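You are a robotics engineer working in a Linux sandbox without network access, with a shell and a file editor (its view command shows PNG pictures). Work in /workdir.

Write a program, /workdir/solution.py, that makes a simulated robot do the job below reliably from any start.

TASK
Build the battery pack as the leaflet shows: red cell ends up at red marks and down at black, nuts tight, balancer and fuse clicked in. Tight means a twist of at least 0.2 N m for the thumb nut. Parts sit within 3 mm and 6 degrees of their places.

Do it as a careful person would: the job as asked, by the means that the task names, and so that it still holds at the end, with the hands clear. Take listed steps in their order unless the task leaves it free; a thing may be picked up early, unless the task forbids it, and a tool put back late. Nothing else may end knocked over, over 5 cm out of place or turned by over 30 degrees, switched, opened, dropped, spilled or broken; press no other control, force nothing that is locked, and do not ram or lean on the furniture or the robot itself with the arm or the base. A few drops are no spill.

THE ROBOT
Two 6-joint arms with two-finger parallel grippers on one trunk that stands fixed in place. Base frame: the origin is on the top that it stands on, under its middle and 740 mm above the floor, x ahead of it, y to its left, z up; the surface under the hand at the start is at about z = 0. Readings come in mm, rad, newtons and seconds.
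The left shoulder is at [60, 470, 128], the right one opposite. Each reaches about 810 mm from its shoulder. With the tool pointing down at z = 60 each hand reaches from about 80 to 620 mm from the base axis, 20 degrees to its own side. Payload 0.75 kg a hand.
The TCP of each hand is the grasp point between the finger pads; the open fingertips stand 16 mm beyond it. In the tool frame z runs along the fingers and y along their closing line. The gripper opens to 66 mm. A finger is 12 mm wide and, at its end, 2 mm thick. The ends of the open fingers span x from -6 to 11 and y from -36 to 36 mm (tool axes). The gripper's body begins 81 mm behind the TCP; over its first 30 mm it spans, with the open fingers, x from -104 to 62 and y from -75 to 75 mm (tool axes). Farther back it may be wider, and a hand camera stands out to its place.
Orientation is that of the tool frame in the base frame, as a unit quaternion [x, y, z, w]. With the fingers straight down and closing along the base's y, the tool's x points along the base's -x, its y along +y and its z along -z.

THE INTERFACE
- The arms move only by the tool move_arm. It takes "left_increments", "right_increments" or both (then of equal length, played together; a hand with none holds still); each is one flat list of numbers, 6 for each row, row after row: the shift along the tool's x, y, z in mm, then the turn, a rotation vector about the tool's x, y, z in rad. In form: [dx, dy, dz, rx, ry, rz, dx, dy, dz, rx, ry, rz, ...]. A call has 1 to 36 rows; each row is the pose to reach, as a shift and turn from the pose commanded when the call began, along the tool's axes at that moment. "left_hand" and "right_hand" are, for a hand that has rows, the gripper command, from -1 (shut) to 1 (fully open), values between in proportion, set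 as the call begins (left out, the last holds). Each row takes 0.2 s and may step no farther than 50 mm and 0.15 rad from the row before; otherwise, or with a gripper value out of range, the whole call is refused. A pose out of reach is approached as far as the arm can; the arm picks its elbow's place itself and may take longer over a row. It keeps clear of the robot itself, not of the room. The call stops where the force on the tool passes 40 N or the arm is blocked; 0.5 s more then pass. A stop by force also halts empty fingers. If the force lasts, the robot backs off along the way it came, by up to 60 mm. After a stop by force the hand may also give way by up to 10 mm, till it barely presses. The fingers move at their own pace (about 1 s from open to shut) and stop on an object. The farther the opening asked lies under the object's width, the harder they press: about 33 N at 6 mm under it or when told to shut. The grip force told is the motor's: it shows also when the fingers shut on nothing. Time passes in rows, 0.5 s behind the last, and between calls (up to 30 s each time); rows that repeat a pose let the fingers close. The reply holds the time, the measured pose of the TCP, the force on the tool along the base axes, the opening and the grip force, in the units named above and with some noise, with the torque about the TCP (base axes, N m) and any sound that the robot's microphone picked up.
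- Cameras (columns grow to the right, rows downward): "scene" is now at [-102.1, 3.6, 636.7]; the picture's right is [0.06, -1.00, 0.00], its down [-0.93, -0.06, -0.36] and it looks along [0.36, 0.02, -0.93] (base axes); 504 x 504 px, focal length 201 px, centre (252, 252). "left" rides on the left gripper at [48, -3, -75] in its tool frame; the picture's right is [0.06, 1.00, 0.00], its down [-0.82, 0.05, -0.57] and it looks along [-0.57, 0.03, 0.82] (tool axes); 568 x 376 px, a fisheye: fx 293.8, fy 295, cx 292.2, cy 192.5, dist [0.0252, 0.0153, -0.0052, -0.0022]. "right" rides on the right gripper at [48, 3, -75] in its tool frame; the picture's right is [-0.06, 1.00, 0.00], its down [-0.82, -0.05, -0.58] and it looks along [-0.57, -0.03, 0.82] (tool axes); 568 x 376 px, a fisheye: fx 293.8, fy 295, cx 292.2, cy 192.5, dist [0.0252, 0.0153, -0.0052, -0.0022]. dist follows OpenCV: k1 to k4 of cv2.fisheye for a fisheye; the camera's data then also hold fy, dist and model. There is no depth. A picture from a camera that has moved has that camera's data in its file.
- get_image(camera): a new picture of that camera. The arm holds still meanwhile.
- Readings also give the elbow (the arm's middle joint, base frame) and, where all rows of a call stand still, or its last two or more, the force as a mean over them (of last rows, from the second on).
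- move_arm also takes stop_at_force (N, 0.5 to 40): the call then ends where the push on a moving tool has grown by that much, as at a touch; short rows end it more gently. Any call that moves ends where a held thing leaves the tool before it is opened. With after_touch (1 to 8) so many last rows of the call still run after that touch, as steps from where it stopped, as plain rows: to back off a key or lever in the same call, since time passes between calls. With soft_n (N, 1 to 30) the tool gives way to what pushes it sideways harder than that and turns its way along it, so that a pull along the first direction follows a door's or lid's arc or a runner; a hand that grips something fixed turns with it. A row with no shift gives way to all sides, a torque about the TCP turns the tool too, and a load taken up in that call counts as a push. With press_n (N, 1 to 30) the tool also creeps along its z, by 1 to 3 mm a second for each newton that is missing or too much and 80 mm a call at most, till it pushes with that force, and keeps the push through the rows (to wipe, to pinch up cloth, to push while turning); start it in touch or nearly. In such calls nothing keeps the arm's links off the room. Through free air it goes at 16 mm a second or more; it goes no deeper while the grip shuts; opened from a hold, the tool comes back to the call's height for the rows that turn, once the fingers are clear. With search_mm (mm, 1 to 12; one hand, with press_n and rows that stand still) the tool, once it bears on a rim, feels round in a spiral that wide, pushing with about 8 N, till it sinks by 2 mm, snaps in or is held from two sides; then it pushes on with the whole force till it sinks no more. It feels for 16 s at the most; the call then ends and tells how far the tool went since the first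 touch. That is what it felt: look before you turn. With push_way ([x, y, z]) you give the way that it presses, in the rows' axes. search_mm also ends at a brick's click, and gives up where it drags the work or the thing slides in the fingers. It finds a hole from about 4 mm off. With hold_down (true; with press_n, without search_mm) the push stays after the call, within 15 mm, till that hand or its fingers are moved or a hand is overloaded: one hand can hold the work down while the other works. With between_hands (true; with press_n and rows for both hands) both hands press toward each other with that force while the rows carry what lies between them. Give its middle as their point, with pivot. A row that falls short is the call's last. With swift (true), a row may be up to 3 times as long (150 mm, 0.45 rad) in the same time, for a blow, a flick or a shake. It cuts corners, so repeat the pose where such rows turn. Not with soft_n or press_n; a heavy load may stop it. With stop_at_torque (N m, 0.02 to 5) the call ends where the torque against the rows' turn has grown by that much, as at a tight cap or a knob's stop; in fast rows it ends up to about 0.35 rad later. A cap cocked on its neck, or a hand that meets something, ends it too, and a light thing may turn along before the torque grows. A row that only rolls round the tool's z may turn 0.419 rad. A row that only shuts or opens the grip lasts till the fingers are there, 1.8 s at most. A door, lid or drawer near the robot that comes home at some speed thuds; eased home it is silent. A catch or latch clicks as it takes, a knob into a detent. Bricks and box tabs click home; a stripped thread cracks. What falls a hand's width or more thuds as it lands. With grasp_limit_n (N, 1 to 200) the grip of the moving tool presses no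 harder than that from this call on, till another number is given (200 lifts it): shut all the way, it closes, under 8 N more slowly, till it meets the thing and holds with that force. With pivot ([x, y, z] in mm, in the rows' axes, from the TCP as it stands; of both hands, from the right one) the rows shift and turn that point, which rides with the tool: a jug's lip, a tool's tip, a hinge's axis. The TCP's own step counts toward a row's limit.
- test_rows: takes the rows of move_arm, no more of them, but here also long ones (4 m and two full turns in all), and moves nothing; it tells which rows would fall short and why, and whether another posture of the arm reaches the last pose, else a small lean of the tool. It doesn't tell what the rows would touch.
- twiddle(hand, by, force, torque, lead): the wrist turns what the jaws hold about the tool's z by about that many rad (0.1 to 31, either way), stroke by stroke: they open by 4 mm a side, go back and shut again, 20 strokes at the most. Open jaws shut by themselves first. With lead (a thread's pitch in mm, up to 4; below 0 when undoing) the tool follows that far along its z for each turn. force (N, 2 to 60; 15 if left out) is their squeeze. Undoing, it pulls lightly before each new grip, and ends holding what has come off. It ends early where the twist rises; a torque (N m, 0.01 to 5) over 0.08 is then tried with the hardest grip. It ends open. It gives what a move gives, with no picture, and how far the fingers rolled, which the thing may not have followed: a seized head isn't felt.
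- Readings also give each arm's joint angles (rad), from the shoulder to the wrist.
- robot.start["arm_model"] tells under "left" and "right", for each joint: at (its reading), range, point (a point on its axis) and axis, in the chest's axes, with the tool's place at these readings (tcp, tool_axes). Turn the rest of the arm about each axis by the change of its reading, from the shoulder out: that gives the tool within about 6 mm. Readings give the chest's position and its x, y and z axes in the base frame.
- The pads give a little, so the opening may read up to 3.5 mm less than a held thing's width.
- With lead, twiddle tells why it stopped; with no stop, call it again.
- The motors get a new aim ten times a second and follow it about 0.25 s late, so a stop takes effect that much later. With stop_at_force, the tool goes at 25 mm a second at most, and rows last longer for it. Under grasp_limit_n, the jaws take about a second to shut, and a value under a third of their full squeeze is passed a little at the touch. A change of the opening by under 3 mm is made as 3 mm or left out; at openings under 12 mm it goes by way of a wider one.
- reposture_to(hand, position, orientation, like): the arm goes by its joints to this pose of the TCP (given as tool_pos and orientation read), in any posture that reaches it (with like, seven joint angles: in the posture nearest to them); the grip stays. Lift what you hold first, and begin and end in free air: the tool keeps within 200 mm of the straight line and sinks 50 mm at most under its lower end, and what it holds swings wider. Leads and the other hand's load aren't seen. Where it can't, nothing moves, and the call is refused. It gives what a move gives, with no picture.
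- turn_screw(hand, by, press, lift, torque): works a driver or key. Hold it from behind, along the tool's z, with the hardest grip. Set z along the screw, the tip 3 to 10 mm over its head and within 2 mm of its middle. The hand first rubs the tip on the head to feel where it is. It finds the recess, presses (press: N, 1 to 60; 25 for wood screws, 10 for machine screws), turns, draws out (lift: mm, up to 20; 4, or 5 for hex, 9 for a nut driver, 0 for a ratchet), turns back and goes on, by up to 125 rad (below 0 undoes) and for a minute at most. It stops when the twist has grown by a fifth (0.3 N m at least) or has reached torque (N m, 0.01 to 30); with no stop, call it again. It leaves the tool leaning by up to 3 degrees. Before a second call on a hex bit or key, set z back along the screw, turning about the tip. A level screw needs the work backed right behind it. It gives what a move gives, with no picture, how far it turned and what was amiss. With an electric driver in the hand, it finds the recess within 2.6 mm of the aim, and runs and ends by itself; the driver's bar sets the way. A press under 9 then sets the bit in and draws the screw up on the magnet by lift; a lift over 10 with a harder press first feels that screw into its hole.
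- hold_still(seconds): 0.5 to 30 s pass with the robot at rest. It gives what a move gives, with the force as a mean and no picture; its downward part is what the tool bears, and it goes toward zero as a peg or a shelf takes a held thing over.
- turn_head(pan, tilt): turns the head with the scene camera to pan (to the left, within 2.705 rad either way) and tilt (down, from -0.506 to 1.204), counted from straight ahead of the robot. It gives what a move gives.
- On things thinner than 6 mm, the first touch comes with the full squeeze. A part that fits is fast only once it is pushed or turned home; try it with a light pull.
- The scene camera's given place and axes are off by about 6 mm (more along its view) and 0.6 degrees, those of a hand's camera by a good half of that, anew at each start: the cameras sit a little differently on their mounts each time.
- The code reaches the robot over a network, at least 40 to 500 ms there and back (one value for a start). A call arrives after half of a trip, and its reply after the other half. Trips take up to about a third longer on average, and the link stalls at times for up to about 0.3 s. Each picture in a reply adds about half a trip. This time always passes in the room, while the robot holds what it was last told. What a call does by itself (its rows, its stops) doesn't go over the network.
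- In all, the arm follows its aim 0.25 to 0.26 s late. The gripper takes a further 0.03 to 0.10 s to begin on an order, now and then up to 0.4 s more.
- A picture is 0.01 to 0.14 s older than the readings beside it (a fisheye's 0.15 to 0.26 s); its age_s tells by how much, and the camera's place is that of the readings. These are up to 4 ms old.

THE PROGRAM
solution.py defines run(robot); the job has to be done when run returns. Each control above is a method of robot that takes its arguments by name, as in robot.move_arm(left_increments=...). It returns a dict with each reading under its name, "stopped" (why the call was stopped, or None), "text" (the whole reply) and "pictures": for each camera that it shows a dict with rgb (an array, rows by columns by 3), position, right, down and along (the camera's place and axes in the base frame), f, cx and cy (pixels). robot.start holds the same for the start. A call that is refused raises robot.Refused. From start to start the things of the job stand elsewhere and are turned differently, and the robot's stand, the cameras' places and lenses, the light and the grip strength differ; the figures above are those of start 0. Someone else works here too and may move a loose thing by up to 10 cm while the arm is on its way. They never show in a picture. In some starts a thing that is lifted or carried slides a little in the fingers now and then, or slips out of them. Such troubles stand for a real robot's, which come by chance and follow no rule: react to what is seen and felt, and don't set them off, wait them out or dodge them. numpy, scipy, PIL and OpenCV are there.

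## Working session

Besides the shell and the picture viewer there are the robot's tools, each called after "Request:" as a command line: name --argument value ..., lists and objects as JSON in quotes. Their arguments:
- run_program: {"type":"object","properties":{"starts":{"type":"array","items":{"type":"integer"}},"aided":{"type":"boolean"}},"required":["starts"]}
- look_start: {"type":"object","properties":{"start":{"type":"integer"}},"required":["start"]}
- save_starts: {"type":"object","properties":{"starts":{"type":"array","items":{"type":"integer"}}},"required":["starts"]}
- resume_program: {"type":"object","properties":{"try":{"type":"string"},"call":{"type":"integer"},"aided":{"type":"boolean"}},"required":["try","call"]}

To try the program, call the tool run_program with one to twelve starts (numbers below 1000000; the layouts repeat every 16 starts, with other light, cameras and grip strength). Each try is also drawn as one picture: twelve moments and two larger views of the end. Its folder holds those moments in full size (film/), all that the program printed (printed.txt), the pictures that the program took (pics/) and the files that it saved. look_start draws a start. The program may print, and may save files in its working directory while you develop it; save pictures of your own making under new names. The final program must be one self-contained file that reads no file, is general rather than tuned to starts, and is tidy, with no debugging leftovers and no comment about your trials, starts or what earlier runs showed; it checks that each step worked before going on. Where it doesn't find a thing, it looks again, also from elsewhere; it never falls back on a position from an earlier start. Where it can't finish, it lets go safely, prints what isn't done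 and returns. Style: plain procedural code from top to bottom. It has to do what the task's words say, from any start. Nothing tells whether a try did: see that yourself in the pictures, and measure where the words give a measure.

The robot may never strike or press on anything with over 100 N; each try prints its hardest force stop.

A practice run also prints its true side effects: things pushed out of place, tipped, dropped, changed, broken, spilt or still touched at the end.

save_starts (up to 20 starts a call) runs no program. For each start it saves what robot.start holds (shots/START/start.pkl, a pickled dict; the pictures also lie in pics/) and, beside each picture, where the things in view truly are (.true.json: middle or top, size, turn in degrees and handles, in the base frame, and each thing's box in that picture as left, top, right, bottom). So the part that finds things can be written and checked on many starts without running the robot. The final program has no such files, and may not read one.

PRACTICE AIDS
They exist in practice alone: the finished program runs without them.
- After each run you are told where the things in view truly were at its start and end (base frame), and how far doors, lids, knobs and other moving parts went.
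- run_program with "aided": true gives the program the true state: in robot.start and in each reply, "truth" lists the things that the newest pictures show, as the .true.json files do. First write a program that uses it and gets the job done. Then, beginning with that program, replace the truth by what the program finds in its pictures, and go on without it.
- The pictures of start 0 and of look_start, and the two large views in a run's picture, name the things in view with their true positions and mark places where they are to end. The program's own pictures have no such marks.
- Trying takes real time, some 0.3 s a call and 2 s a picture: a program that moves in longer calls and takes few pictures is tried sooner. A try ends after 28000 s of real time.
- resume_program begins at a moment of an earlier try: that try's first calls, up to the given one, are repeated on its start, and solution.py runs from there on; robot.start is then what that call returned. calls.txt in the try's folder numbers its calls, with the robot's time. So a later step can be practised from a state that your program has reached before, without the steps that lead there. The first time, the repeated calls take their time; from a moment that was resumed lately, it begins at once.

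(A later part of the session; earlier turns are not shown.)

```bash
cd /workdir && cat src/b_parts.py && cat src/c_belief.py
```

```text
# ---------------------------------------------------------------- the parts (origin: middle of the underside)

TABLE, WOOD, PLATE, SOCKET = (115, 135, 145), (230, 220, 180), (95, 95, 97), (74, 74, 74)
WHITE, INK, BLACK, DARK = (218, 218, 210), (235, 235, 225), (55, 55, 55), (25, 22, 20)
RED, TEAL, CAP, COPPER = (220, 55, 50), (60, 175, 165), (190, 190, 185), (175, 100, 55)
STEEL, THREAD, BRASS, TAB = (135, 140, 140), (300, 300, 295), (195, 155, 45), (235, 180, 130)
ORANGE, YELLOW, GREEN, PURPLE = (225, 120, 50), (235, 195, 50), (55, 145, 70), (120, 65, 160)
METALS = (CAP, STEEL, THREAD, TAB)

ROW, SOCKET_ROW = 22.3, -35.7
HOLES, PEGS, STUDS = (75, 45, 15, -15, -45, -75), (60, 0, -60), (108, -108)
TRAY_HOLES = [(x, y) for x in (-28, 28) for y in (-52, 0, 52)]
HOLDERS = {"balancer": (42, 75), "fuse": (42, 12)}
OVER, SIDE, ON_PEGS = pose(turn=(np.pi, 0, 0)), pose(turn=(0, np.pi / 2, 0)), pose(turn=(0, 132 * DEG, 0))


def slab(width, length, z, colour, at=(0, 0), **more):
    return box(around(at[0], width), around(at[1], length), z, colour, **more)


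def base_solids():
    face = ROW - 16
    solids = [slab(110.3, 260.3, (-1, 8), PLATE, (0.3, 0)),
              slab(32.2, 190, (9, 33), WHITE, (ROW, 0), holes=[(ROW, y, 11.3) for y in HOLES], bevel=2.6)]
    for i, y in enumerate(HOLES):
        colour = BLACK if i % 2 else RED
        solids += [rod(ROW, y, 5.85, (13, 13.2), COPPER), slab(18, 18, (8.9, 9), colour, (-4.65, y)),
                   box((face - 0.2, face), around(y, 18), around(22, 18), colour)]
        for across, along in ((3.4, 11.7), (11.7, 3.4))[:2 - i % 2]:
            solids += [slab(across, along, (9, 9.1), INK, (-4.65, y)),
                       box((face - 0.3, face), around(y, along), around(22, across), INK)]
    for y, length, slot in ((55, 47.8, (4.6, 30.6)), (-55, 32.8, (3.6, 20.5))):
        solids += [slab(17.9, length, (9, 23), SOCKET, (SOCKET_ROW, y)), slab(*slot, (23, 23.1), DARK, (SOCKET_ROW, y))]
    for y, colour in zip(STUDS, (RED, BLACK)):
        solids += [rod(SOCKET_ROW, y, 5.9, (9, 20.5), colour), rod(ROW, y, 6.45, (9, 69.5), STEEL),
                   rod(ROW, y, 6.45, (69.5, 69.6), WHITE), rod(ROW, y, 2.9, (69.6, 101), STEEL),
                   rod(ROW, y, 2.9, (101, 114.5), THREAD)]
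    return solids


STUD_HOLES = [(0, y, 3.45) for y in STUDS]
FORMS = {kind: shape(solids) for kind, solids in {
    "base": base_solids(),
    "leaflet": [box((0, 302), (-213, 213), (-2, 0), INK), box((13, 72), (-198, -48), (0, 0.1), BLACK),
                box((44, 63), (-192, -54), (0, 0.2), YELLOW)],
    "cell tray": [slab(100, 160, (0, 24), WOOD, holes=[(x, y, 12) for x, y in TRAY_HOLES])],
    "parts tray": [slab(149.5, 219.5, (0, 8), WOOD), slab(17.5, 44, (8, 22), WOOD, HOLDERS["balancer"]),
                   slab(17.5, 29, (8, 22), WOOD, HOLDERS["fuse"])],
    "cell": [rod(0, 0, 10.33, (0.7, 57.9), TEAL), rod(0, 0, 10.37, (57.9, 68.5), RED),
             rod(0, 0, 4, (68.5, 70.1), CAP), rod(0, 0, 8.4, (-0.31, -0.3), CAP)],
    "frame": [slab(32.3, 240.4, (0, 10), WHITE, holes=STUD_HOLES + [(0, y, 11.4) for y in HOLES])]
    + [slab(8, 3.7, (10, 23.5), WHITE, (0, y)) for y in PEGS],
    "link": [slab(15.9, 43.5, (0.3, 2.3), TAB), slab(15.8, 23.6, (2.3, 14), ORANGE), slab(8.6, 4.8, (14, 14.1), DARK)],
    "bar": [slab(32, 240, (0, 10), YELLOW, holes=STUD_HOLES)],
    "nut": [rod(0, 0, 12.55, (4, 14), BRASS), rod(0, 0, 8, (0, 4), BRASS),
            rod(0, 0, 3.2, (14, 14.1), DARK), rod(0, 0, 3.2, (-0.11, -0.1), DARK)],
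    "balancer": [slab(13.6, 43.4, (12, 39), GREEN), slab(4, 30, (0, 12), CAP)],
    "fuse": [slab(11.6, 28.4, (12, 31), PURPLE), slab(3, 20, (0, 12), CAP)],
}.items()}

CELLS, LINKS, NUTS = ([f"{kind} {i + 1}" for i in range(count)] for kind, count in (("cell", 6), ("link", 3), ("nut", 2)))
LONG_PARTS = ("frame", "bar")
THINGS = ["base", "leaflet", "cell tray", "parts tray", "frame", "bar", "balancer", "fuse"] + CELLS + LINKS + NUTS

# Lines across the hub on a nut's underside and across the lettering on the bar's top; their other faces are plain.
MARKS = {"nut": circle_points(0, 0, 4, 0)[:, None, :3] * np.arange(5.4, 10.5, 0.5)[:, None] / 4,
         "bar": np.array([[(x, y, 10) for x in range(-9, 10)] for y in range(-60, 61, 3)], float)}

# The outline of a finger as its hand's camera sees it: x, y outward from the pad, z (tool axes).
FINGER = np.array([[12.2, 13.5, -9], [7.2, 2.4, 16.3], [7.2, 0.2, 16.3], [-2.7, 0.2, 16.4], [-27.3, 7.1, -51]])
TIP = np.array([2.2, 0, 16.3])


def hand_boxes(gap):
    """The gripper as boxes in the tool frame."""
    boxes = [((-23, -78, -125), (23, 78, -80)), ((-42, -42, -240), (42, 42, -92)),
             ((-105, -30, -145), (-42, 30, -98)), ((23, -24, -105), (66, 24, -68))]
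    depths = (0, 3, 7, 12, 20, 30, 45, 60, 97)
    for near, far in zip(depths, depths[1:]):
        inner, outer = gap / 2 + 0.1 * near, gap / 2 + min(2.4 + 0.44 * far, 28)
        boxes += [((-min(2.7 + 0.365 * far, 28), y0, TIP[2] - far), (min(7.2 + 0.28 * far, 29), y1, TIP[2] - near))
                  for y0, y1 in ((inner, outer), (-outer, -inner))]
    return np.array(boxes, float)


def kind_of(name):
    return name.rstrip(" 123456")


def form_of(name):
    return FORMS[kind_of(name)]


# ---------------------------------------------------------------- where everything is, and how surely
# One Kalman filter holds the pose of each camera and thing on what carries it, and for each hand
# how far its joints truly are from their readings.

NODES = list(HANDS) + ["left camera", "right camera", "scene camera"] + THINGS
NOWHERE = pose((0, 0, -5000))


def block(name):
    return slice(6 * NODES.index(name), 6 * NODES.index(name) + 6)


def doubt(side, height, tilt, yaw):
    """A covariance from deviations in mm and degrees."""
    return np.diag(np.array([side, side, height, tilt * DEG, tilt * DEG, yaw * DEG]) ** 2)


def place(name):
    if name is None:
        return np.eye(4)
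    if name in HANDS:
        return true_pose(name, S.joints[name])
    return place(S.carrier[name]) @ S.pose[name]


def relative(viewer, name):
    return inverse(place(viewer)) @ place(name)


def known():
    return [name for name in THINGS if place(name)[2, 3] > NOWHERE[2, 3] / 2]


def family(name):
    """A thing and all that it carries."""
    return [name] + [member for child in THINGS if S.carrier[child] == name for member in family(child)]


def put(name, T, carrier, spread):
    """Begins anew with a thing at a pose on its carrier."""
    S.pose[name], S.carrier[name] = T, carrier
    S.cov[block(name)] = S.cov[:, block(name)] = 0
    loosen(name, spread)


def loosen(name, spread):
    S.cov[block(name), block(name)] += spread


def belief():
    return dict(S.pose), dict(S.carrier), S.cov.copy()


def believe(state):
    S.pose, S.carrier, S.cov = (part.copy() for part in state)


def lever(name, T):
    """How a pose that rides with the named thing moves, along its own axes, with a step of the whole state."""
    A = np.zeros((6, len(S.cov)))
    while name:
        axes = T[:3, :3].T @ place(S.carrier[name])[:3, :3]
        arm = (T[:3, 3] - place(name)[:3, 3]) @ T[:3, :3]
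        A[:, block(name)] = np.block([[axes, np.cross(axes.T, arm).T], [np.zeros((3, 3)), axes]])
        if name in HANDS:
            A[:, block(name)] = A[:, block(name)] @ forward(name, S.joints[name])[1]
        name = S.carrier[name]
    return A


def link(viewer, name):
    return lever(name, place(name)) - lever(viewer, place(name))


def carry(name, carrier):
    """Lets a thing ride on another carrier from now on."""
    T, change = relative(carrier, name), np.eye(len(S.cov))
    change[block(name)] = np.kron(np.eye(2), T[:3, :3]) @ link(carrier, name)
    S.pose[name], S.carrier[name], S.cov = T, carrier, change @ S.cov @ change.T


def gain_of(viewer, name):
    A = link(viewer, name)
    spread = A @ S.cov @ A.T + 1e-12 * np.eye(6)
    return S.cov @ A.T @ inverse(spread), spread


def follow(viewer, name, gain, goal):
    """Moves the state by the likeliest way till the thing stands at that pose to the viewer."""
    for _ in range(3):
        step = gain @ apart(np.eye(4), inverse(relative(viewer, name)) @ goal)
        S.pose = {node: (np.add if node in HANDS else moved)(T, step[block(node)]) for node, T in S.pose.items()}


def sharpen(gain, spread, information):
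    S.cov = S.cov - gain @ (spread - inverse(inverse(spread) + information)) @ gain.T
    S.cov = (S.cov + S.cov.T) / 2


def forget_offsets(hand):
    put(hand, np.zeros(6), None, np.diag(np.array([0.5, 0.6, 0.7, 2.3, 2.3, 2.5]) * DEG) ** 2)


def drift(hand):
    """The joints' offsets change as the arm moves."""
    size = min(0.0003 + 0.012 * np.linalg.norm(S.joints[hand] - S.judged[hand]), 0.025)
    loosen(hand, np.diag(size * np.array([0.35, 0.35, 0.45, 1, 1, 1])) ** 2)
    S.judged[hand] = S.joints[hand]


# ---------------------------------------------------------------- seeing

def camera_pose(picture):
    T = pose(picture["position"])
    T[:3, :3] = Rotation.from_matrix(np.transpose([picture["right"], picture["down"], picture["along"]])).as_matrix()
    return T


def tints(rgb):
    """Brightness and two damped differences of colour."""
    mixed = np.float32(rgb) @ np.float32([[1 / 6, 1, 0.5], [1 / 6, -1, 0.5], [1 / 6, 0, -1]])
    mixed[..., 1:] = 90 * np.tanh(mixed[..., 1:] / 90)
    return mixed


def finger_outline(side, gap):
    return (FINGER + (0, gap / 2, 0)) * (1, side, 1)


def make_view(source, picture):
    view = {key: picture[key] for key in ("f", "fy", "cx", "cy", "dist") if key in picture}
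    rgb = np.float32(picture["rgb"])
    view.update(camera=source + " camera", image=cv2.GaussianBlur(rgb, (0, 0), 0.6),
                tints=tints(cv2.GaussianBlur(rgb, (0, 0), 1.2)))
    hidden = np.ones(rgb.shape[:2], np.uint8)
    hidden[1:-1, 1:-1] = 0
    if source in HANDS:
        for side in (1, -1):
            corners = finger_outline(side, S.gap[source])
            corners[0] += 0.6 * (corners[0] - corners[1])
            corners[4] += 0.3 * (corners[4] - corners[3])
            pixels = to_pixels(view, apply(inverse(S.pose[view["camera"]]), corners))
            cv2.fillPoly(hidden, [np.int32(np.r_[pixels, [[side * 2000, 2000], [side * 2000, pixels[0, 1]]]])], 1)
    for hand in HANDS:
        drift(hand)
    view["free"] = 1 - cv2.dilate(hidden, np.ones((5, 5), np.uint8))
    return view


def take_view(source):
    return make_view(source, S.robot.get_image(camera=source)["pictures"][source])


def scenery(names):
    return [(form_of(name), place(name)) for name in names]


def patch(view, name, shown, count=300):
    """Points on and round a thing (in its own frame), and the tints that the camera should see there."""
    form, eye = form_of(name), place(view["camera"])[:3, 3]
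    margin = np.clip(0.2 * min((form["high"] - form["low"])[:2]), 4, 10)
    edges = np.vstack([apply(T, member["edges"][:, :3]) for member, T in scenery(family(name))])
    points = S.random.choice(edges, count) + S.random.normal(0, margin, (count, 3))
    rays, reach = unit(points - eye), np.linalg.norm(points - eye, axis=1)
    depth, colour = cast(scenery(shown), eye, rays)
    points = eye + rays * np.where(abs(depth - reach) < 30, depth, reach)[:, None]
    return apply(inverse(place(name)), points), tints(colour[:, 0])


def likeness(view, points, expected):
    """For each set of points (camera frame), how well the picture's tints there go with the expected ones."""
    pixels = to_pixels(view, np.float32(points))
    weight = np.float32(pick_up(view["free"], pixels))[..., None]
    total = weight.sum(1, keepdims=True) + 1e-6
    seen = pick_up(view["tints"], pixels)
    seen, expected = ((t - (t * weight).sum(1, keepdims=True) / total) * weight for t in (seen, expected))
    a, b, both = ((t * u).sum((1, 2)) for t, u in ((seen, seen), (expected, expected), (seen, expected)))
    return both / np.sqrt((a + 0.15 * b) * b + 1) * np.minimum(1, total[:, 0, 0] / 60)


def rough_step(expected, spread, rate):
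    """The step from an expected pose, within its spread, that a rating of poses likes best."""
    middle, width, root = np.zeros(6), 1.3 * np.eye(6), np.linalg.cholesky(spread)
    for count in (1500, 400, 300, 300):
        draws = middle + S.random.normal(size=(count, 6)) @ width.T
        steps = draws @ root.T
        turns = expected[:3, :3] @ Rotation.from_rotvec(steps[:, 3:]).as_matrix()
        score = rate(turns, apply(expected, steps[:, :3])) - 0.004 * (draws ** 2).sum(1)
        best = draws[np.argsort(-score)[:20]]
        middle = best[0]
        width = np.linalg.cholesky(0.6 * (best - middle).T @ (best - middle) / len(best) + 1e-5 * np.eye(6))
    return root @ middle


def matching_step(view, name, spread):
    points, colours = patch(view, name, known())
    return rough_step(relative(view["camera"], name), spread, lambda turns, shifts: likeness(
        view, points @ turns.transpose(0, 2, 1) + shifts[:, None], colours))


def fine_step(view, expected, spread, step, span, edges, colour_steps):
    """Draws edge points to the picture's edges: the better step, its information, how many points count
    and the share of them that fit."""
    pixels, normals, slopes = edge_pixels(view, expected @ pose(step[:3], step[3:]), edges)
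    off, clear = nearest_edges(view, pixels, normals, colour_steps, span)
    H = np.einsum("ni,nij->nj", normals, slopes)
    off = off + H @ step
    for _ in range(5):
        weight = clear / (1 + ((off - H @ step) / (0.2 + span / 4)) ** 2) ** 2 * 4 / (1 + len(off) / 150)
        information = (H.T * weight) @ H
        step = np.linalg.solve(information + inverse(spread), (H.T * weight) @ off)
    found, due = (clear > 0.4) & (abs(off - H @ step) < 1), np.linalg.norm(colour_steps[:, -1], axis=1) > 30
    count = max(10, (found | due).sum())
    return SimpleNamespace(step=step, information=information, count=count, share=found.sum() / count)


def best_fit(view, name, starts, rounds):
    """Refines each of some steps from a thing's expected pose, in rounds of ever nearer edges, and returns the best."""
    camera, before, fits = view["camera"], S.pose, []
    expected, (gain, spread) = relative(camera, name), gain_of(camera, name)
    for step in starts:
        for spans in rounds:
            follow(camera, name, gain, expected @ pose(step[:3], step[3:]))
            edges, colour_steps = visible_edges(view, place(camera), form_of(name), place(name), scenery(known()))
            if len(edges) < 15:
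                break
            for span in spans:
                match = fine_step(view, expected, spread, step, span, edges, colour_steps)
                step = match.step
        else:
            fits.append(match)
    S.pose = before
    return max(fits, key=lambda match: match.share - 0.004 * match.step @ inverse(spread) @ match.step, default=None)


def fit(view, name, search=True):
    """The best fit of a thing to a picture, as a step from its expected pose; None if it can't be in sight.
    A poor fit may have caught on shadows, so it is tried again from a few pixels to each side."""
    spread = gain_of(view["camera"], name)[1]
    pixels, _, slopes = edge_pixels(view, relative(view["camera"], name), form_of(name)["edges"][::7])
    slopes = slopes[is_free(view, pixels)]
    if len(slopes) < 4:
        return None
    blur = np.sqrt(np.einsum("nai,ij,naj->n", slopes, spread, slopes).mean())
    starts = [np.zeros(6)] + ([matching_step(view, name, spread)] if search and blur > 2.5 else [])
    match = best_fit(view, name, starts, [(6, 4, 3)] * int(blur > 1.2) + [(3, 2, 2)])
    if search and match and match.share < 0.8 and S.carrier[name] not in HANDS:
        slope = slopes.mean(0)
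        hops = 4 * np.linalg.solve(slope @ spread @ slope.T, slope @ spread)
        match = best_fit(view, name, match.step + np.vstack([np.zeros(6), hops, -hops]), [(3, 2, 2)])
    return match


def surprise(view, name, match):
    """The square of how many deviations a fit is from what was expected."""
    return match.step @ inverse(gain_of(view["camera"], name)[1]) @ match.step


def see(view, name, search=True, least=0.5):
    """Takes in where a picture shows a thing, and tells whether it does show it.
    A loose thing that is far from where it was expected has been moved."""
    match = fit(view, name, search)
    if not match or match.share < least:
        return False
    if S.carrier[name] not in HANDS + ("base",) and surprise(view, name, match) > 16:
        loosen(name, doubt(20, 0, 0, 8))
    take_in(view["camera"], name, match)
    return True


def take_in(camera, name, match):
    gain, spread = gain_of(camera, name)
    follow(camera, name, gain, relative(camera, name) @ pose(match.step[:3], match.step[3:]))
    sharpen(gain, spread, match.information)


def sight(view, name, least=0.5):
    """Sees a thing where it is expected, or else where a nudge may have left it."""
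    cov = S.cov.copy()
    if see(view, name, least=least):
        return True
    loosen(name, doubt(5, 0.5, 0.3, 3))
    if see(view, name, least=least + 0.1):
        return True
    S.cov = cov
    return False


def fit_fingers(hand, view):
    """The fit of a hand's fingers to a picture from its own camera."""
    camera = hand + " camera"
    edges = np.vstack([line_points(*finger_outline(side, S.gap[hand])[[i, i + 1]]) * (1, 1, 1, side, side, side)
                       for side in (1, -1) for i in (0, 2, 3)])
    expected, spread = relative(camera, hand), gain_of(camera, hand)[1]
    normals = edge_pixels(view, expected, edges)[1]

    def dark_inside(turns, shifts):
        pixels = to_pixels(view, edges[:, :3] @ turns.transpose(0, 2, 1) + shifts[:, None])
        inner, outer = (pick_up(view["image"], pixels + k * normals).mean(2) + 40 for k in (-3, 3))
        return np.clip(np.log(outer / inner), -0.5, 0.5).mean(1) * 2

    step = rough_step(expected, spread, dark_inside)
    for span in (6, 4, 3, 2, 2):
        match = fine_step(view, expected, spread, step, span, edges, np.full((len(edges), 1, 3), 120.0))
        step = match.step
    return match


def grid(middle, half_x, half_y, spacing):
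    x, y = np.meshgrid(np.arange(-half_x, half_x + 1, spacing), np.arange(-half_y, half_y + 1, spacing))
    return apply(middle, np.c_[x.ravel(), y.ravel(), np.zeros(x.size)])


def covers(name, points, margin=0.0):
    """Which points lie over or under a thing's outline."""
    form, own = form_of(name), apply(inverse(place(name)), points)
    return ((own > form["low"] - margin) & (own < form["high"] + margin))[..., :2].all(-1)


def proof(view, name, least):
    """How strongly a picture speaks for a thing at its pose: by the edge points that fit beyond chance.
    It doesn't if the fit is poor or far-fetched, or if it lacks the tints that the thing adds to what lies behind it."""
    eye, match = place(view["camera"])[:3, 3], fit(view, name, search=False)
    if not match or match.share < least or surprise(view, name, match) > 40:
        return 0
    points, colours = patch(view, name, known())
    rays = unit(apply(place(name), points) - eye)
    behind = tints(cast(scenery([other for other in known() if other not in family(name)]), eye, rays)[1][:, 0])
    behind -= behind.mean(0)
    added = colours - behind * (colours * behind).sum() / ((behind ** 2).sum() + 1)
    if likeness(view, apply(relative(view["camera"], name), points)[None], added)[0] < 0.25:
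        return 0
    return (match.share - 0.4) * match.count


def find(view, name, rests, spots, carrier=None, least=0.5):
    """Looks for a thing in each of some resting poses at each of some spots that nothing else is known to take up.
    Returns the proof for the best of them."""
    before, to_camera, to_carrier = belief(), inverse(place(view["camera"])), inverse(place(carrier))
    others = [other for other in known() if other not in family(name) + [carrier] and S.carrier[other] not in HANDS]
    for other in others:
        spots = spots[~covers(other, spots) | (spots[:, 2] > middle_of(other)[2])]
    spots = spots[is_free(view, to_pixels(view, apply(to_camera, spots)))]
    scores = np.zeros((len(rests), len(spots)))
    tiles = np.unique(np.round(spots[:, :2] / (0.5 * place(view["camera"])[2, 3])) @ (1, 1000), return_inverse=True)[1]
    for tile in np.unique(tiles):
        for i, rest in enumerate(rests):
            put(name, to_carrier @ shifted(rest, spots[tiles == tile].mean(0)), carrier, 0)
            points, colours = patch(view, name, family(name) + [carrier] * bool(carrier), 200)
            scores[i, tiles == tile] = likeness(view, apply(to_camera, apply(rest, points) + spots[tiles == tile, None]), colours)
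    best, spread = (0, None), doubt(40, 0.5, 0.2, 30)
    for _ in range(5):
        if scores.max(initial=0) < 0.15:
            break
        i, k = np.unravel_index(scores.argmax(), scores.shape)
        alike = [np.linalg.norm(turn_of(inverse(rest) @ rests[i])) < 0.4 for rest in rests]
        scores[np.ix_(alike, np.linalg.norm(spots - spots[k], axis=1) < 22)] = 0
        put(name, to_carrier @ shifted(rests[i], spots[k]), carrier, spread)
        axes, slack = np.kron(np.eye(2), rests[i][:3, :3]), 2 + max(form_of(name)["high"] - form_of(name)["low"]) / 12
        step = matching_step(view, name, axes.T @ doubt(slack, 0.1, 0.1, 6) @ axes)
        T = S.pose[name] = S.pose[name] @ pose(step[:3], step[3:])
        if not any(covers(other, middle_of(name)) for other in others if kind_of(other) == kind_of(name)):
            best = max(best, (proof(view, name, least), T), key=lambda pair: pair[0])
    believe(before)
    if best[0]:
        put(name, best[1], carrier, spread)
        see(view, name, search=False, least=0)
    return best[0]


def middle_of(name):
    return apply(place(name), (form_of(name)["low"] + form_of(name)["high"]) / 2)


def begin(robot):
    """Sets up the state from the first readings."""
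    S.robot, S.random = robot, np.random.default_rng(0)
    S.pose, S.carrier, S.cov = {}, {}, np.zeros((6 * len(NODES), 6 * len(NODES)))
    S.gap, S.joints, S.arm, S.slack, S.taken = {}, {}, {}, {}, {}
    S.heard, S.setbacks, S.built, S.touched, S.fallen, S.pushed = "", 0, {}, set(), set(), set()
    S.haunts, S.friction = {name: {} for name in THINGS}, {hand: [] for hand in HANDS}
    chest = pose(robot.start["chest position"])
    chest[:3, :3] = np.transpose(robot.start["chest axes"])
    for hand in HANDS:
        S.arm[hand], S.slack[hand] = arm_from(robot.start["arm_model"][hand], chest), np.zeros(6)
        mount = inverse(S.arm[hand].tool) @ camera_pose(robot.start["pictures"][hand])
        S.taken[hand] = downward(aside(hand), 0)
        forget_offsets(hand)
        put(hand + " camera", mount, hand, doubt(4.5, 4.5, 0.35, 0.35))
    note(robot.start)
    S.judged, S.aim = dict(S.joints), dict(S.joints)
    for name in THINGS:
        put(name, NOWHERE, None, 0)
    put("scene camera", camera_pose(robot.start["pictures"]["scene"]), None, doubt(5, 7, 0.5, 0.5))
```

```bash
cd /workdir && cat src/d_motion.py && cat t52.py && sed -n 150,400p /tmp/s.txt | cut -c1-200
```

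```text
# ---------------------------------------------------------------- the arms

JOINTS = [0, 1, 3, 4, 5, 6]
DEAD_BAND = np.array([5, 11, 7, 3, 2, 5]) / 1000


def arm_from(model, chest):
    tool = pose(model["tcp"])
    tool[:3, :3] = Rotation.from_matrix(np.transpose(model["tool_axes"])).as_matrix()
    return SimpleNamespace(at=np.array(model["at"])[JOINTS], limits=np.array(model["range"])[JOINTS].T,
                           points=apply(chest, model["point"])[JOINTS], tool=chest @ tool,
                           axes=unit(np.array(model["axis"])[JOINTS] @ chest[:3, :3].T))


def forward(hand, joints):
    """The tool's pose at these joint angles, and its Jacobian."""
    arm, T, axes, points = S.arm[hand], np.eye(4), [], []
    for axis, point, angle in zip(arm.axes, arm.points, joints - arm.at):
        axes.append(T[:3, :3] @ axis)
        points.append(apply(T, point))
        turn = pose(turn=axis * angle)
        T = T @ shifted(turn, point - apply(turn, point))
    T = T @ arm.tool
    return T, np.c_[np.cross(axes, T[:3, 3] - points), axes].T


def backward(hand, goal, joints):
    """Joint angles, from those given, that bring the tool to a pose."""
    scale = np.array([1, 1, 1, 200, 200, 200])
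    for _ in range(40):
        T, J = forward(hand, joints)
        error, J = apart(T, goal) * scale, J * scale[:, None]
        if abs(error).max() < 0.01:
            break
        step = np.linalg.solve(J.T @ J + 9 * np.eye(6), J.T @ error)
        joints = np.clip(joints + step * min(1, 0.4 / abs(step).max()), *S.arm[hand].limits)
    return joints


def note(reply):
    """Keeps the readings of a reply."""
    S.reply = reply
    S.heard += str(reply.get("heard", ""))
    for hand in HANDS:
        T = pose(reply[hand + "_tool_pos"], Rotation.from_quat(reply[hand + "_orientation"]).as_rotvec())
        S.gap[hand] = reply[hand + "_finger_gap"]
        S.joints[hand] = backward(hand, T, np.array(reply[hand + "_joint angles"])[JOINTS])
    return reply["stopped"]


def true_pose(hand, joints):
    return forward(hand, joints + S.pose[hand])[0]


def joints_for(hand, goal, near):
    """Joint angles at which the hand truly has a pose."""
    return backward(hand, goal, near + S.pose[hand]) - S.pose[hand]


def load_of(hand):
    return next((name for name in THINGS if S.carrier[name] == hand), None)


def check_loads():
    for hand in HANDS:
        name = load_of(hand)
        if name and (S.gap[hand] < 5 or f"({hand} hand): the held thing left" in (S.reply["stopped"] or "")):
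            carry(name, None)
            S.fallen.add(name)
            raise Setback(f"the {name} slipped out", name)


def retrust(hand, trust):
    """Friction keeps a joint a dead band behind its last aim, so the readings tell what is commanded;
    trust is their weight against the aim that was sent."""
    S.aim[hand] = S.aim[hand] + trust * (S.joints[hand] + DEAD_BAND * S.slack[hand] - S.aim[hand])


def send(hand, aims, trust, **options):
    """One call whose rows are these joint aims."""
    start = inverse(forward(hand, S.aim[hand])[0])
    rows = [apart(np.eye(4), start @ forward(hand, aim)[0]) for aim in aims]
    stopped = note(S.robot.move_arm(**{hand + "_increments": np.round(rows, 5).ravel().tolist()}, **options))
    S.aim[hand] = aims[-1]
    retrust(hand, 1 if stopped else trust)
    check_loads()
    if stopped and "stop_at_torque" not in options:
        raise Setback(stopped)
    return stopped


def play(hand, path, touching=False, **options):
    """Moves through joint angles, one set a row, leading each joint by its dead band."""
    joints, slack, aims, slacks = S.joints[hand], S.slack[hand], [S.aim[hand]], [S.slack[hand]]
    for following in path + path[-1:]:
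        moves = abs(following - joints) > 0.0015
        joints, slack = np.where(moves, following, joints), np.where(moves, np.sign(following - joints), slack)
        last, aim = aims[-1], joints + DEAD_BAND * slack
        step = apart(forward(hand, last)[0], forward(hand, aim)[0])
        count = int(max(np.linalg.norm(step[:3]) / 44, np.linalg.norm(step[3:]) / 0.13, abs(aim - last).max() / 0.25)) + 1
        aims += [last + (aim - last) * (i + 1) / count for i in range(count)]
        slacks += [slack] * count
    trust = 0.0 if touching else 1.0 if np.ptp(aims, axis=0).max() > 0.1 else 0.4
    for i in range(1, len(aims), 36):
        S.slack[hand] = slacks[i:i + 36][-1]
        send(hand, aims[i:i + 36], trust, **options)


def line(hand, joints, goal, pace=35):
    """Joint angles along a straight line from those given to a pose, so many mm apart."""
    start, path = true_pose(hand, joints), [joints]
    step = apart(start, goal)
    count = int(max(np.linalg.norm(step[:3]) / pace, np.linalg.norm(step[3:]) / 0.1)) + 1
    for i in range(count):
        path.append(joints_for(hand, between(start, goal, (i + 1) / count), path[-1]))
    return path[1:]


def go(hand, goal, pace=35, **options):
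    play(hand, line(hand, S.joints[hand], goal, pace), **options)


def reach(hand, goal, pace=6, within=2.0):
    """Goes to a pose, and makes up for what the soft joints leave over."""
    for _ in range(3):
        if np.linalg.norm(apart(place(hand), goal) * (1, 1, 1, 50, 50, 50)) > within:
            go(hand, goal, pace)


def roll(hand, angle, pace=0.4, **options):
    """Rolls the wrist to an angle and moves no other joint."""
    count = int(abs(angle - S.aim[hand][5]) / pace) + 1
    return send(hand, np.linspace(S.aim[hand], np.r_[S.aim[hand][:5], angle], count + 1)[1:], 0, **options)


def feel_down(hand, force):
    """Feels round with what the hand holds till it sinks, and pushes it on with a force. Tells whether it sank."""
    stopped = note(S.robot.move_arm(**{hand + "_increments": [0.0] * 12}, press_n=force, search_mm=4,
                                    push_way=(-UP @ place(hand)[:3, :3]).tolist()))
    S.aim[hand], S.slack[hand] = S.joints[hand], np.zeros(6)
    check_loads()
    return bool(stopped)


def swing(hand, start, end):
    """Joint angles from one set to another, with the tool kept on a straight line that bends round the mast."""
    a, b = (forward(hand, joints)[0][:3, 3] for joints in (start, end))
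    least = min(200, np.hypot(*a[:2]), np.hypot(*b[:2]))
    count = int(max(np.linalg.norm(b - a) / 32, abs(end - start)[[0, 3, 4, 5]].sum() / 0.12, abs(end - start).max() / 0.1)) + 1
    path = []
    for share in np.arange(1, count + 1) / count:
        joints = start + share * (end - start)
        T, point = forward(hand, joints)[0], a + share * (b - a)
        T[:3, 3] = np.r_[point[:2] * max(1, least / np.hypot(*point[:2])), point[2]]
        path.append(backward(hand, T, joints))
    return path


def set_grip(hand, gap, **options):
    """Opens or shuts the fingers to a gap in mm."""
    return note(S.robot.move_arm(**{hand + "_increments": [0.0] * 12}, **opening(hand, gap), **options))


def opening(hand, gap):
    return {hand + "_hand": min(gap / 33 - 1, 1)}


def downward(point, yaw, lean=0.0):
    """The hand pointing down, its camera toward -x at yaw 0, leaning so that the fingers point away from the camera."""
    return flat(*point, yaw) @ pose(turn=(0, np.pi - lean, 0))


def bearing(hand, point):
    way = point - S.arm[hand].points[0]
    return np.arctan2(way[1], way[0])


def wrist_at(T):
    return apply(T, (0, 0, -200))


def stretch(hand, T):
    return np.linalg.norm(wrist_at(T) - S.arm[hand].points[1])


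def arm_angles(hand, wrist):
    """The arm's heading, the upper arm's dip and the elbow's bend that bring the wrist to a point."""
    shoulder, elbow, _, own_wrist = S.arm[hand].points[1:5]
    upper, fore, way = (np.linalg.norm(b - a) for a, b in ((shoulder, elbow), (elbow, own_wrist), (shoulder, wrist)))
    lift, bend = np.arccos(np.clip([(upper ** 2 + way ** 2 - fore ** 2) / (2 * upper * way),
                                    (way ** 2 - upper ** 2 - fore ** 2) / (2 * upper * fore)], -1, 1))
    return np.array([bearing(hand, wrist), -lift - np.arcsin((wrist - shoulder)[2] / way), bend])


def posture(hand, goal):
    """Joint angles for a pose, with the elbow up and the wrist bent the way it is for a downward tool."""
    arm, joints = S.arm[hand], np.zeros(6)
    change = arm_angles(hand, wrist_at(goal)) - arm_angles(hand, arm.points[4])
    joints[:3] = arm.at[:3] + change * (arm.axes[0, 2], 1, 1)
    T, J = forward(hand, joints)
    z, axes = goal[:3, 2] @ T[:3, :3], J[3:, 3:].T @ T[:3, :3]
    joints[3:5] = np.arctan2(z[1], z[0]) * axes[0, 2], np.arctan2(np.hypot(z[0], z[1]), z[2])
    joints[5] = turn_of(inverse(forward(hand, joints)[0]) @ goal)[2] * axes[2, 2]
    return joints
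# plans for toppled parts
from t3 import *
kinds=sys.argv[1].split(',')
rng=np.random.default_rng(1)
for k in map(int,sys.argv[2:]):
    setup(k); out=[]; t=time.time()
    for kind,seat in STEPS:
        if seat is None: continue
        n=next_part(kind,seat)
        if kind in kinds:
            T0=place(n); mid=middle_of(n)
            for tag,A in (('O',OVER),('S',SIDE),('S',flat(0,0,0,np.pi)@SIDE))+((('P',ON_PEGS),('P',flat(0,0,0,np.pi)@ON_PEGS)) if kind=='frame' else ()):
                rest=falls_of(n,A)[0]
                if kind in LONG_PARTS: T=flat(*mid[:2],0,yaw_of(T0))@rest
                else:
                    for _ in range(100):
                        xy=mid[:2]+rng.normal(size=2)*35; p=np.r_[xy,0]
                        if not any(covers(m,p,24) for m in known() if m not in(n,'parts tray')) and covers('parts tray',p,-12)==covers('parts tray',p,20): break
                    T=flat(*xy,8*covers('parts tray',p),rng.uniform(0,6.28))@rest
                put(n,T,None,0); ways=plan(n,seat)
                out.append(kind[:3]+tag+':'+('>'.join(f"{w.hand[0]}{w.grip.width:.0f}/{w.grip.price:.0f}" for w in ways) if ways else 'NONE'))
        put(n,seat,'base',0); S.built[n]=seat
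    print(k,' '.join(out),round(time.time()-t,1),flush=True)
TAKE fuse right 12 0.0 gap 28
  TRUE fuse [285, -290, 143] [127, 159] -87 2
SOUGHT fuse [ 290.5 -301.4   25.4] axis [-0.  0.  1.] on parts tray
  TRUE fuse [391, -384, 6] [0, 12] 139 90
DROP fuse [-19.6   2.6   0. ] 62
TAKE fuse right 12 0.0 gap 28
Setback: the fuse isn't where it was
SOUGHT fuse [ 291.4 -301.8   25.5] axis [-0.  0.  1.] on parts tray
  TRUE fuse [391, -384, 6] [0, 12] 139 90
TAKE fuse right 12 0.0 gap 28
Setback: the fuse isn't where it was
SOUGHT fuse [ 291.4 -304.    25.5] axis [-0. -0.  1.] on parts tray
  TRUE fuse [391, -384, 6] [0, 12] 139 90
TAKE fuse right 12 0.0 gap 28
Setback: the fuse isn't where it was
SOUGHT fuse [ 291.6 -302.8   25.6] axis [-0.  0.  1.] on parts tray
  TRUE fuse [391, -384, 6] [0, 12] 139 90
TAKE fuse right 12 0.0 gap 28
Setback: the fuse isn't where it was
SOUGHT fuse [ 291.7 -303.6   25.6] axis [-0. -0.  1.] on parts tray
  TRUE fuse [391, -384, 6] [0, 12] 139 90
TAKE fuse right 12 0.0 gap 28
Setback: the fuse isn't where it was
SOUGHT fuse [ 291.5 -303.6   25.6] axis [-0. -0.  1.] on parts tray
  TRUE fuse [391, -384, 6] [0, 12] 139 90
TAKE fuse right 12 0.0 gap 28
Setback: the fingers missed the fuse
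SOUGHT fuse [ 291.7 -303.2   26.1] axis [-0.  -0.1  1. ] on parts tray
  TRUE fuse [391, -384, 6] [0, 12] 139 90
TAKE fuse right 12 0.0 gap 28
Setback: the fuse isn't where it was
SOUGHT fuse [ 292.1 -302.8   26.2] axis [-0.  -0.1  1. ] on parts tray
  TRUE fuse [391, -384, 6] [0, 12] 139 90
TAKE fuse right 12 0.0 gap 28
Setback: the fuse isn't where it was
RESULT FAILED fuse the fuse isn't where it was
  TRUE fuse [391, -384, 6] [0, 12] 139 90
DROP balancer [ 8.6 -2.8  0. ] 56
TAKE balancer right 14 0.0 gap 30
  TRUE module [278, -232, 152] [133, 172] -86 0
SOUGHT balancer [ 213.2 -167.3    6.8] axis [ 1.   0.2 -0. ] on None
  TRUE module [209, -160, 14] [-1, 29] 107 86
Setback: no grip gets the balancer to its place
SOUGHT balancer [ 209.6 -168.2   16.5] axis [1.  0.2 0. ] on base
  TRUE module [209, -160, 14] [-1, 29] 107 86
Setback: no grip gets the balancer to its place
SOUGHT balancer [ 210.3 -168.8   16.3] axis [ 1.   0.2 -0. ] on base
  TRUE module [209, -160, 14] [-1, 29] 107 86
Setback: no grip gets the balancer to its place
SOUGHT balancer [ 210.3 -168.2   16.3] axis [ 1.   0.2 -0. ] on base
  TRUE module [209, -160, 14] [-1, 29] 107 86
Setback: no grip gets the balancer to its place
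Traceback (most recent call last):
TimeoutError: dev limit
real 1796 calls 130
== runs/037_start105
DROP link 2 [-27.1  45.6   0. ] 69
TAKE link 2 right 16 1.0 gap 32
  TRUE link [153, -256, 136] [129, 143] -65 0; link [188, -317, 15] [8, 22] -60 0; link [223, -380, 15] [8, 22] -56 0
SOUGHT link 2 [ 132.6 -270.6   15.5] axis [-1.  -0.2 -0. ] on parts tray
  TRUE link [137, -271, 16] [8, 24] -80 90; link [188, -317, 15] [8, 22] -60 0; link [223, -380, 15] [8, 22] -56 0
TAKE link 2 right 23.6 6.0 gap 39.6
  TRUE link [134, -274, 139] [130, 147] -80 90; link [187, -311, 15] [8, 22] -61 0; link [220, -375, 15] [8, 22] -57 0
SET DOWN right link 2
RESULT ok link 2 36
  TRUE link [117, -296, 7] [0, 14] -85 0; link [187, -311, 15] [8, 22] -61 0; link [220, -375, 15] [8, 22] -57 0
DROP bar [-60.1  11.9   0. ] 58
TAKE bar right 32.2 0.0 gap 48.2
  TRUE bar [0, -239, 136] [130, 142] -77 1
SOUGHT bar [  -3.8 -239.4    5.1] axis [-0.1 -0.   1. ] on None
  TRUE bar [-19, -251, 5] [0, 10] -69 0
DROP bar [-55.7  12.5   0. ] 45
TAKE bar right 32.2 0.0 gap 48.2
  TRUE bar [-16, -254, 135] [130, 141] -69 0
SOUGHT bar [  -8.7 -242.9    6. ] axis [ 0. -0.  1.] on None
  TRUE bar [-8, -253, 5] [0, 10] -50 0
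TAKE bar right 32.2 0.0 gap 48.2
Setback: the bar isn't where it was
SOUGHT bar [  10.8 -156.6    5. ] axis [ 0. -0.  1.] on None
  TRUE bar [4, -156, 5] [0, 10] -50 0
TAKE bar right 32.2 0.0 gap 48.2
  TRUE bar [1, -157, 138] [133, 143] -50 0
SET DOWN right bar
RESULT ok bar 70
  TRUE bar [22, -156, 9] [0, 18] -51 15
DROP fuse [-12.5 -12.4   0. ] 48
TAKE fuse right 12 0.0 gap 28
  TRUE fuse [252, -262, 148] [132, 163] -62 2
SOUGHT fuse [ 249.6 -237.6   13.4] axis [-0.9 -0.4 -0. ] on parts tray
  TRUE fuse [242, -240, 21] [8, 34] -66 90
Setback: no grip gets the fuse to its place
SOUGHT fuse [ 247.5 -248.5   13.4] axis [ 0.7  0.7 -0. ] on parts tray
  TRUE fuse [242, -240, 21] [8, 34] -66 90
Setback: no grip gets the fuse to its place
SOUGHT fuse [ 243.9 -244.4   13.3] axis [0.7 0.7 0. ] on parts tray
  TRUE fuse [242, -240, 21] [8, 34] -66 90
Setback: no grip gets the fuse to its place
SOUGHT fuse [ 243.8 -244.1   13.4] axis [0.8 0.7 0. ] on parts tray
  TRUE fuse [242, -240, 21] [8, 34] -66 90
Setback: no grip gets the fuse to its place
Traceback (most recent call last):
TimeoutError: dev limit
real 1785 calls 158
== runs/037_start106
DROP link 1 [-16.1  58.    0. ] 66
TAKE link 1 right 16 2.0 gap 32
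  TRUE link [212, -149, 137] [130, 144] -102 0; link [203, -217, 15] [8, 22] -98 0; link [192, -288, 15] [8, 22] -94 0
SOUGHT link 1 [ 107.3 -127.3    7.2] axis [ 0.  0. -1.] on None
  TRUE link [99, -122, 7] [0, 14] 50 180; link [203, -217, 15] [8, 22] -98 0; link [192, -288, 15] [8, 22] -94 0
TAKE link 1 right 43.5 5.0 gap 59.5
Traceback (most recent call last):
TimeoutError: dev limit
real 1751 calls 59
== runs/037_start107
DROP link 2 [-27.8  41.2   0. ] 54
TAKE link 2 right 16 0.0 gap 32
  TRUE link [180, -257, 136] [129, 143] -78 1; link [201, -326, 15] [8, 22] -74 0; link [220, -396, 15] [8, 22] -70 0
SOUGHT link 2 [ 169.6 -261.3   15.3] axis [-0.9 -0.3 -0. ] on parts tray
  TRUE link [170, -259, 16] [8, 24] -71 90; link [201, -326, 15] [8, 22] -74 0; link [220, -396, 15] [8, 22] -70 0
TAKE link 2 right 23.6 6.0 gap 39.6
  TRUE link [169, -259, 138] [130, 146] -71 90; link [201, -326, 15] [8, 22] -74 0; link [220, -395, 15] [8, 22] -70 0
SET DOWN right link 2
RESULT ok link 2 33
  TRUE link [119, -269, 8] [0, 16] -74 90; link [201, -326, 15] [8, 22] -74 0; link [220, -395, 15] [8, 22] -70 0
DROP frame [-60.1   6.9   0. ] 48
TAKE frame left 32.3 0.0 gap 48.3
SET DOWN left frame
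Setback: the frame has shifted in the fingers
SOUGHT frame [123.7 288.7  12.2] axis [ 0. -0.  1.] on None
  TRUE frame [123, 290, 12] [0, 24] -107 0
TAKE frame left 32.3 0.0 gap 48.3
Setback: the frame has shifted in the fingers
SOUGHT frame [140.1 289.6  12.6] axis [-0. -0.  1.] on None
  TRUE frame [141, 292, 12] [0, 24] -123 0
DROP frame [62.9 -0.5  0. ] 50
TAKE frame left 32.3 0.0 gap 48.3
  TRUE frame [142, 292, 141] [128, 153] -124 0
SOUGHT frame [161.8 278.2  12.2] axis [ 0.6 -0.4 -0.7] on None
  TRUE frame [169, 280, 11] [-9, 31] -119 137
Setback: no grip gets the frame to its place
Traceback (most recent call last):
TimeoutError: dev limit
real 1768 calls 118
== runs/037_start108
DROP link 2 [32.3 53.3  0. ] 56
TAKE link 2 right 16 0.0 gap 32
  TRUE link [180, -274, 136] [129, 143] -86 0; link [192, -346, 15] [8, 22] -82 0; link [201, -417, 15] [8, 22] -78 0
SOUGHT link 2 [ 186.2 -190.3    7.1] axis [ 0.  0. -1.] on None
  TRUE link [188, -189, 7] [0, 14] 64 180; link [192, -346, 15] [8, 22] -82 0; link [201, -417, 15] [8, 22] -78 0
TAKE link 2 right 16 5.0 gap 32
  TRUE link [185, -190, 138] [130, 145] 65 179; link [192, -346, 15] [8, 22] -82 0; link [201, -417, 15] [8, 22] -78 0
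HAND OVER link 2 left 23.6 2.0
  TRUE link [207, 1, 239] [230, 247] 0 90; link [192, -346, 15] [8, 22] -82 0; link [201, -417, 15] [8, 22] -78 0
SET DOWN left link 2
RESULT ok link 2 50
  TRUE link [229, 422, 7] [0, 14] -90 0; link [192, -346, 15] [8, 22] -82 0; link [201, -417, 15] [8, 22] -78 0
DROP fuse [-12.6  -0.4   0. ] 51
TAKE fuse right 12 0.0 gap 28
  TRUE fuse [270, -324, 147] [131, 163] -83 5
SOUGHT fuse [ 272.2 -322.2   25.1] axis [-0.1  0.   1. ] on parts tray
  TRUE fuse [232, -333, 14] [8, 20] -136 90
DROP fuse [-12.3 -20.5   0. ] 60
TAKE fuse right 12 0.0 gap 28
Setback: the fuse isn't where it was
SOUGHT fuse [ 230.9 -335.5   12.9] axis [ 0.7 -0.7  0. ] on parts tray
  TRUE fuse [232, -333, 14] [8, 20] -136 90
TAKE fuse right 29 7.0 gap 39
  TRUE fuse [233, -335, 137] [130, 143] -137 90
SOUGHT fuse [ 167.9 -298.2   13.4] axis [-1.  -0.1  0. ] on parts tray
  TRUE fuse [169, -296, 14] [8, 20] -84 90
TAKE fuse right 29 7.0 gap 45
  TRUE fuse [169, -297, 136] [130, 142] -84 90
HAND OVER fuse left 12 1.0
  TRUE fuse [213, 2, 231] [217, 245] 173 59
RESULT ok fuse 89
  TRUE fuse [160, -91, 30] [14, 46] 95 1
real 1424 calls 152
== runs/037_start109
DROP frame [48.3  9.7  0. ] 49
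TAKE frame left 32.3 0.0 gap 48.3
  TRUE frame [29, 223, 144] [131, 157] -95 1
SOUGHT frame [ 19.6 218.4  11.9] axis [-0.  0.  1.] on None
  TRUE frame [14, 229, 12] [0, 24] -87 0
DROP frame [-45.9  12.6   0. ] 69
TAKE frame left 32.3 0.0 gap 48.3
  TRUE frame [16, 233, 141] [128, 153] -88 0
SOUGHT frame [ 17.4 220.7  11.9] axis [0. 0. 1.] on None
  TRUE frame [26, 240, 12] [0, 24] -82 0
TAKE frame left 32.3 0.0 gap 48.3
  TRUE frame [27, 241, 137] [125, 149] -82 0
SET DOWN left frame
RESULT ok frame 56
  TRUE frame [34, 234, 12] [0, 24] -81 0
DROP link 1 [-20.3  41.2   0. ] 66
TAKE link 1 right 16 2.0 gap 32
  TRUE link [174, -134, 139] [131, 146] -100 0; link [165, -203, 15] [8, 22] -95 0; link [157, -275, 15] [8, 22] -91 0
SOUGHT link 1 [  92.2 -152.8    6.9] axis [ 0.  0. -1.] on None
  TRUE link [104, -148, 14] [0, 29] -24 19; link [165, -203, 15] [8, 22] -95 0; link [157, -275, 15] [8, 22] -91 0
Setback: no grip gets the link 1 to its place
SOUGHT link 1 [  89.8 -150.9    7. ] axis [ 0. -0. -1.] on None
  TRUE link [104, -148, 14] [0, 29] -24 19; link [165, -203, 15] [8, 22] -95 0; link [157, -275, 15] [8, 22] -91 0
Setback: no grip gets the link 1 to its place
SOUGHT link 1 [  85.3 -149.5   17.2] axis [ 0.  0. -1.] on bar
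  TRUE link [104, -148, 14] [0, 29] -24 19; link [165, -203, 15] [8, 22] -95 0; link [157, -275, 15] [8, 22] -91 0
TAKE link 1 right 43.5 5.0 gap 59.5
Setback: the link 1 isn't where it was
SOUGHT link 1 [  91.4 -150.    17.7] axis [ 0.  0. -1.] on bar
  TRUE link [104, -148, 14] [0, 29] -24 19; link [165, -203, 15] [8, 22] -95 0; link [157, -275, 15] [8, 22] -91 0
TAKE link 1 right 43.5 5.0 gap 59.5
Setback: the link 1 isn't where it was
SOUGHT link 1 [  86.1 -148.4   17.6] axis [-0.  -0.1 -1. ] on bar
  TRUE link [104, -148, 14] [0, 29] -24 19; link [165, -203, 15] [8, 22] -95 0; link [157, -275, 15] [8, 22] -91 0
TAKE link 1 right 43.5 5.0 gap 59.5
Setback: the link 1 isn't where it was
SOUGHT link 1 [  86.2 -147.9   17.3] axis [-0.1 -0.1 -1. ] on bar
  TRUE link [104, -148, 14] [0, 29] -24 19; link [165, -203, 15] [8, 22] -95 0; link [157, -275, 15] [8, 22] -91 0
TAKE link 1 right 43.5 5.0 gap 59.5
Setback: the fingers missed the link 1
Traceback (most recent call last):
TimeoutError: dev limit
real 1795 calls 124
== runs/037_start110
DROP balancer [-20.1 -11.4   0. ] 69
TAKE balancer right 14 0.0 gap 30
  TRUE module [260, -248, 150] [129, 170] -84 6
SOUGHT balancer [ 197.3 -229.4   14.4] axis [0.8 0.6 0. ] on parts tray
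  TRUE module [196, -229, 15] [8, 22] -56 90
TAKE balancer right 44 5.0 gap 60
  TRUE module [194, -227, 137] [130, 144] -56 90
HAND OVER balancer left 14 0.0
  TRUE module [208, 4, 229] [205, 252] 0 49
RESULT ok balancer 63
  TRUE module [160, 21, 34] [14, 54] -81 1
DROP fuse [-21.4  11.4   0. ] 65
TAKE fuse right 12 0.0 gap 28
  TRUE fuse [268, -310, 143] [127, 158] -85 3
SOUGHT fuse [ 273.6 -311.8   25.5] axis [-0. -0.  1.] on parts tray
  TRUE fuse [196, -296, 14] [8, 20] -79 90
DROP fuse [-6.3 -9.2  0. ] 70
TAKE fuse right 12 0.0 gap 28
Setback: the fuse isn't where it was
SOUGHT fuse [ 274.1 -314.6   25.5] axis [-0. -0.  1.] on parts tray
  TRUE fuse [196, -296, 14] [8, 20] -79 90
TAKE fuse right 12 0.0 gap 28
Setback: the fuse isn't where it was
SOUGHT fuse [ 274.4 -313.3   25.5] axis [-0. -0.  1.] on parts tray
  TRUE fuse [196, -296, 14] [8, 20] -79 90
TAKE fuse right 12 0.0 gap 28
Setback: the fuse isn't where it was
SOUGHT fuse [ 274.4 -315.1   25.5] axis [-0. -0.  1.] on parts tray
  TRUE fuse [196, -296, 14] [8, 20] -79 90
```

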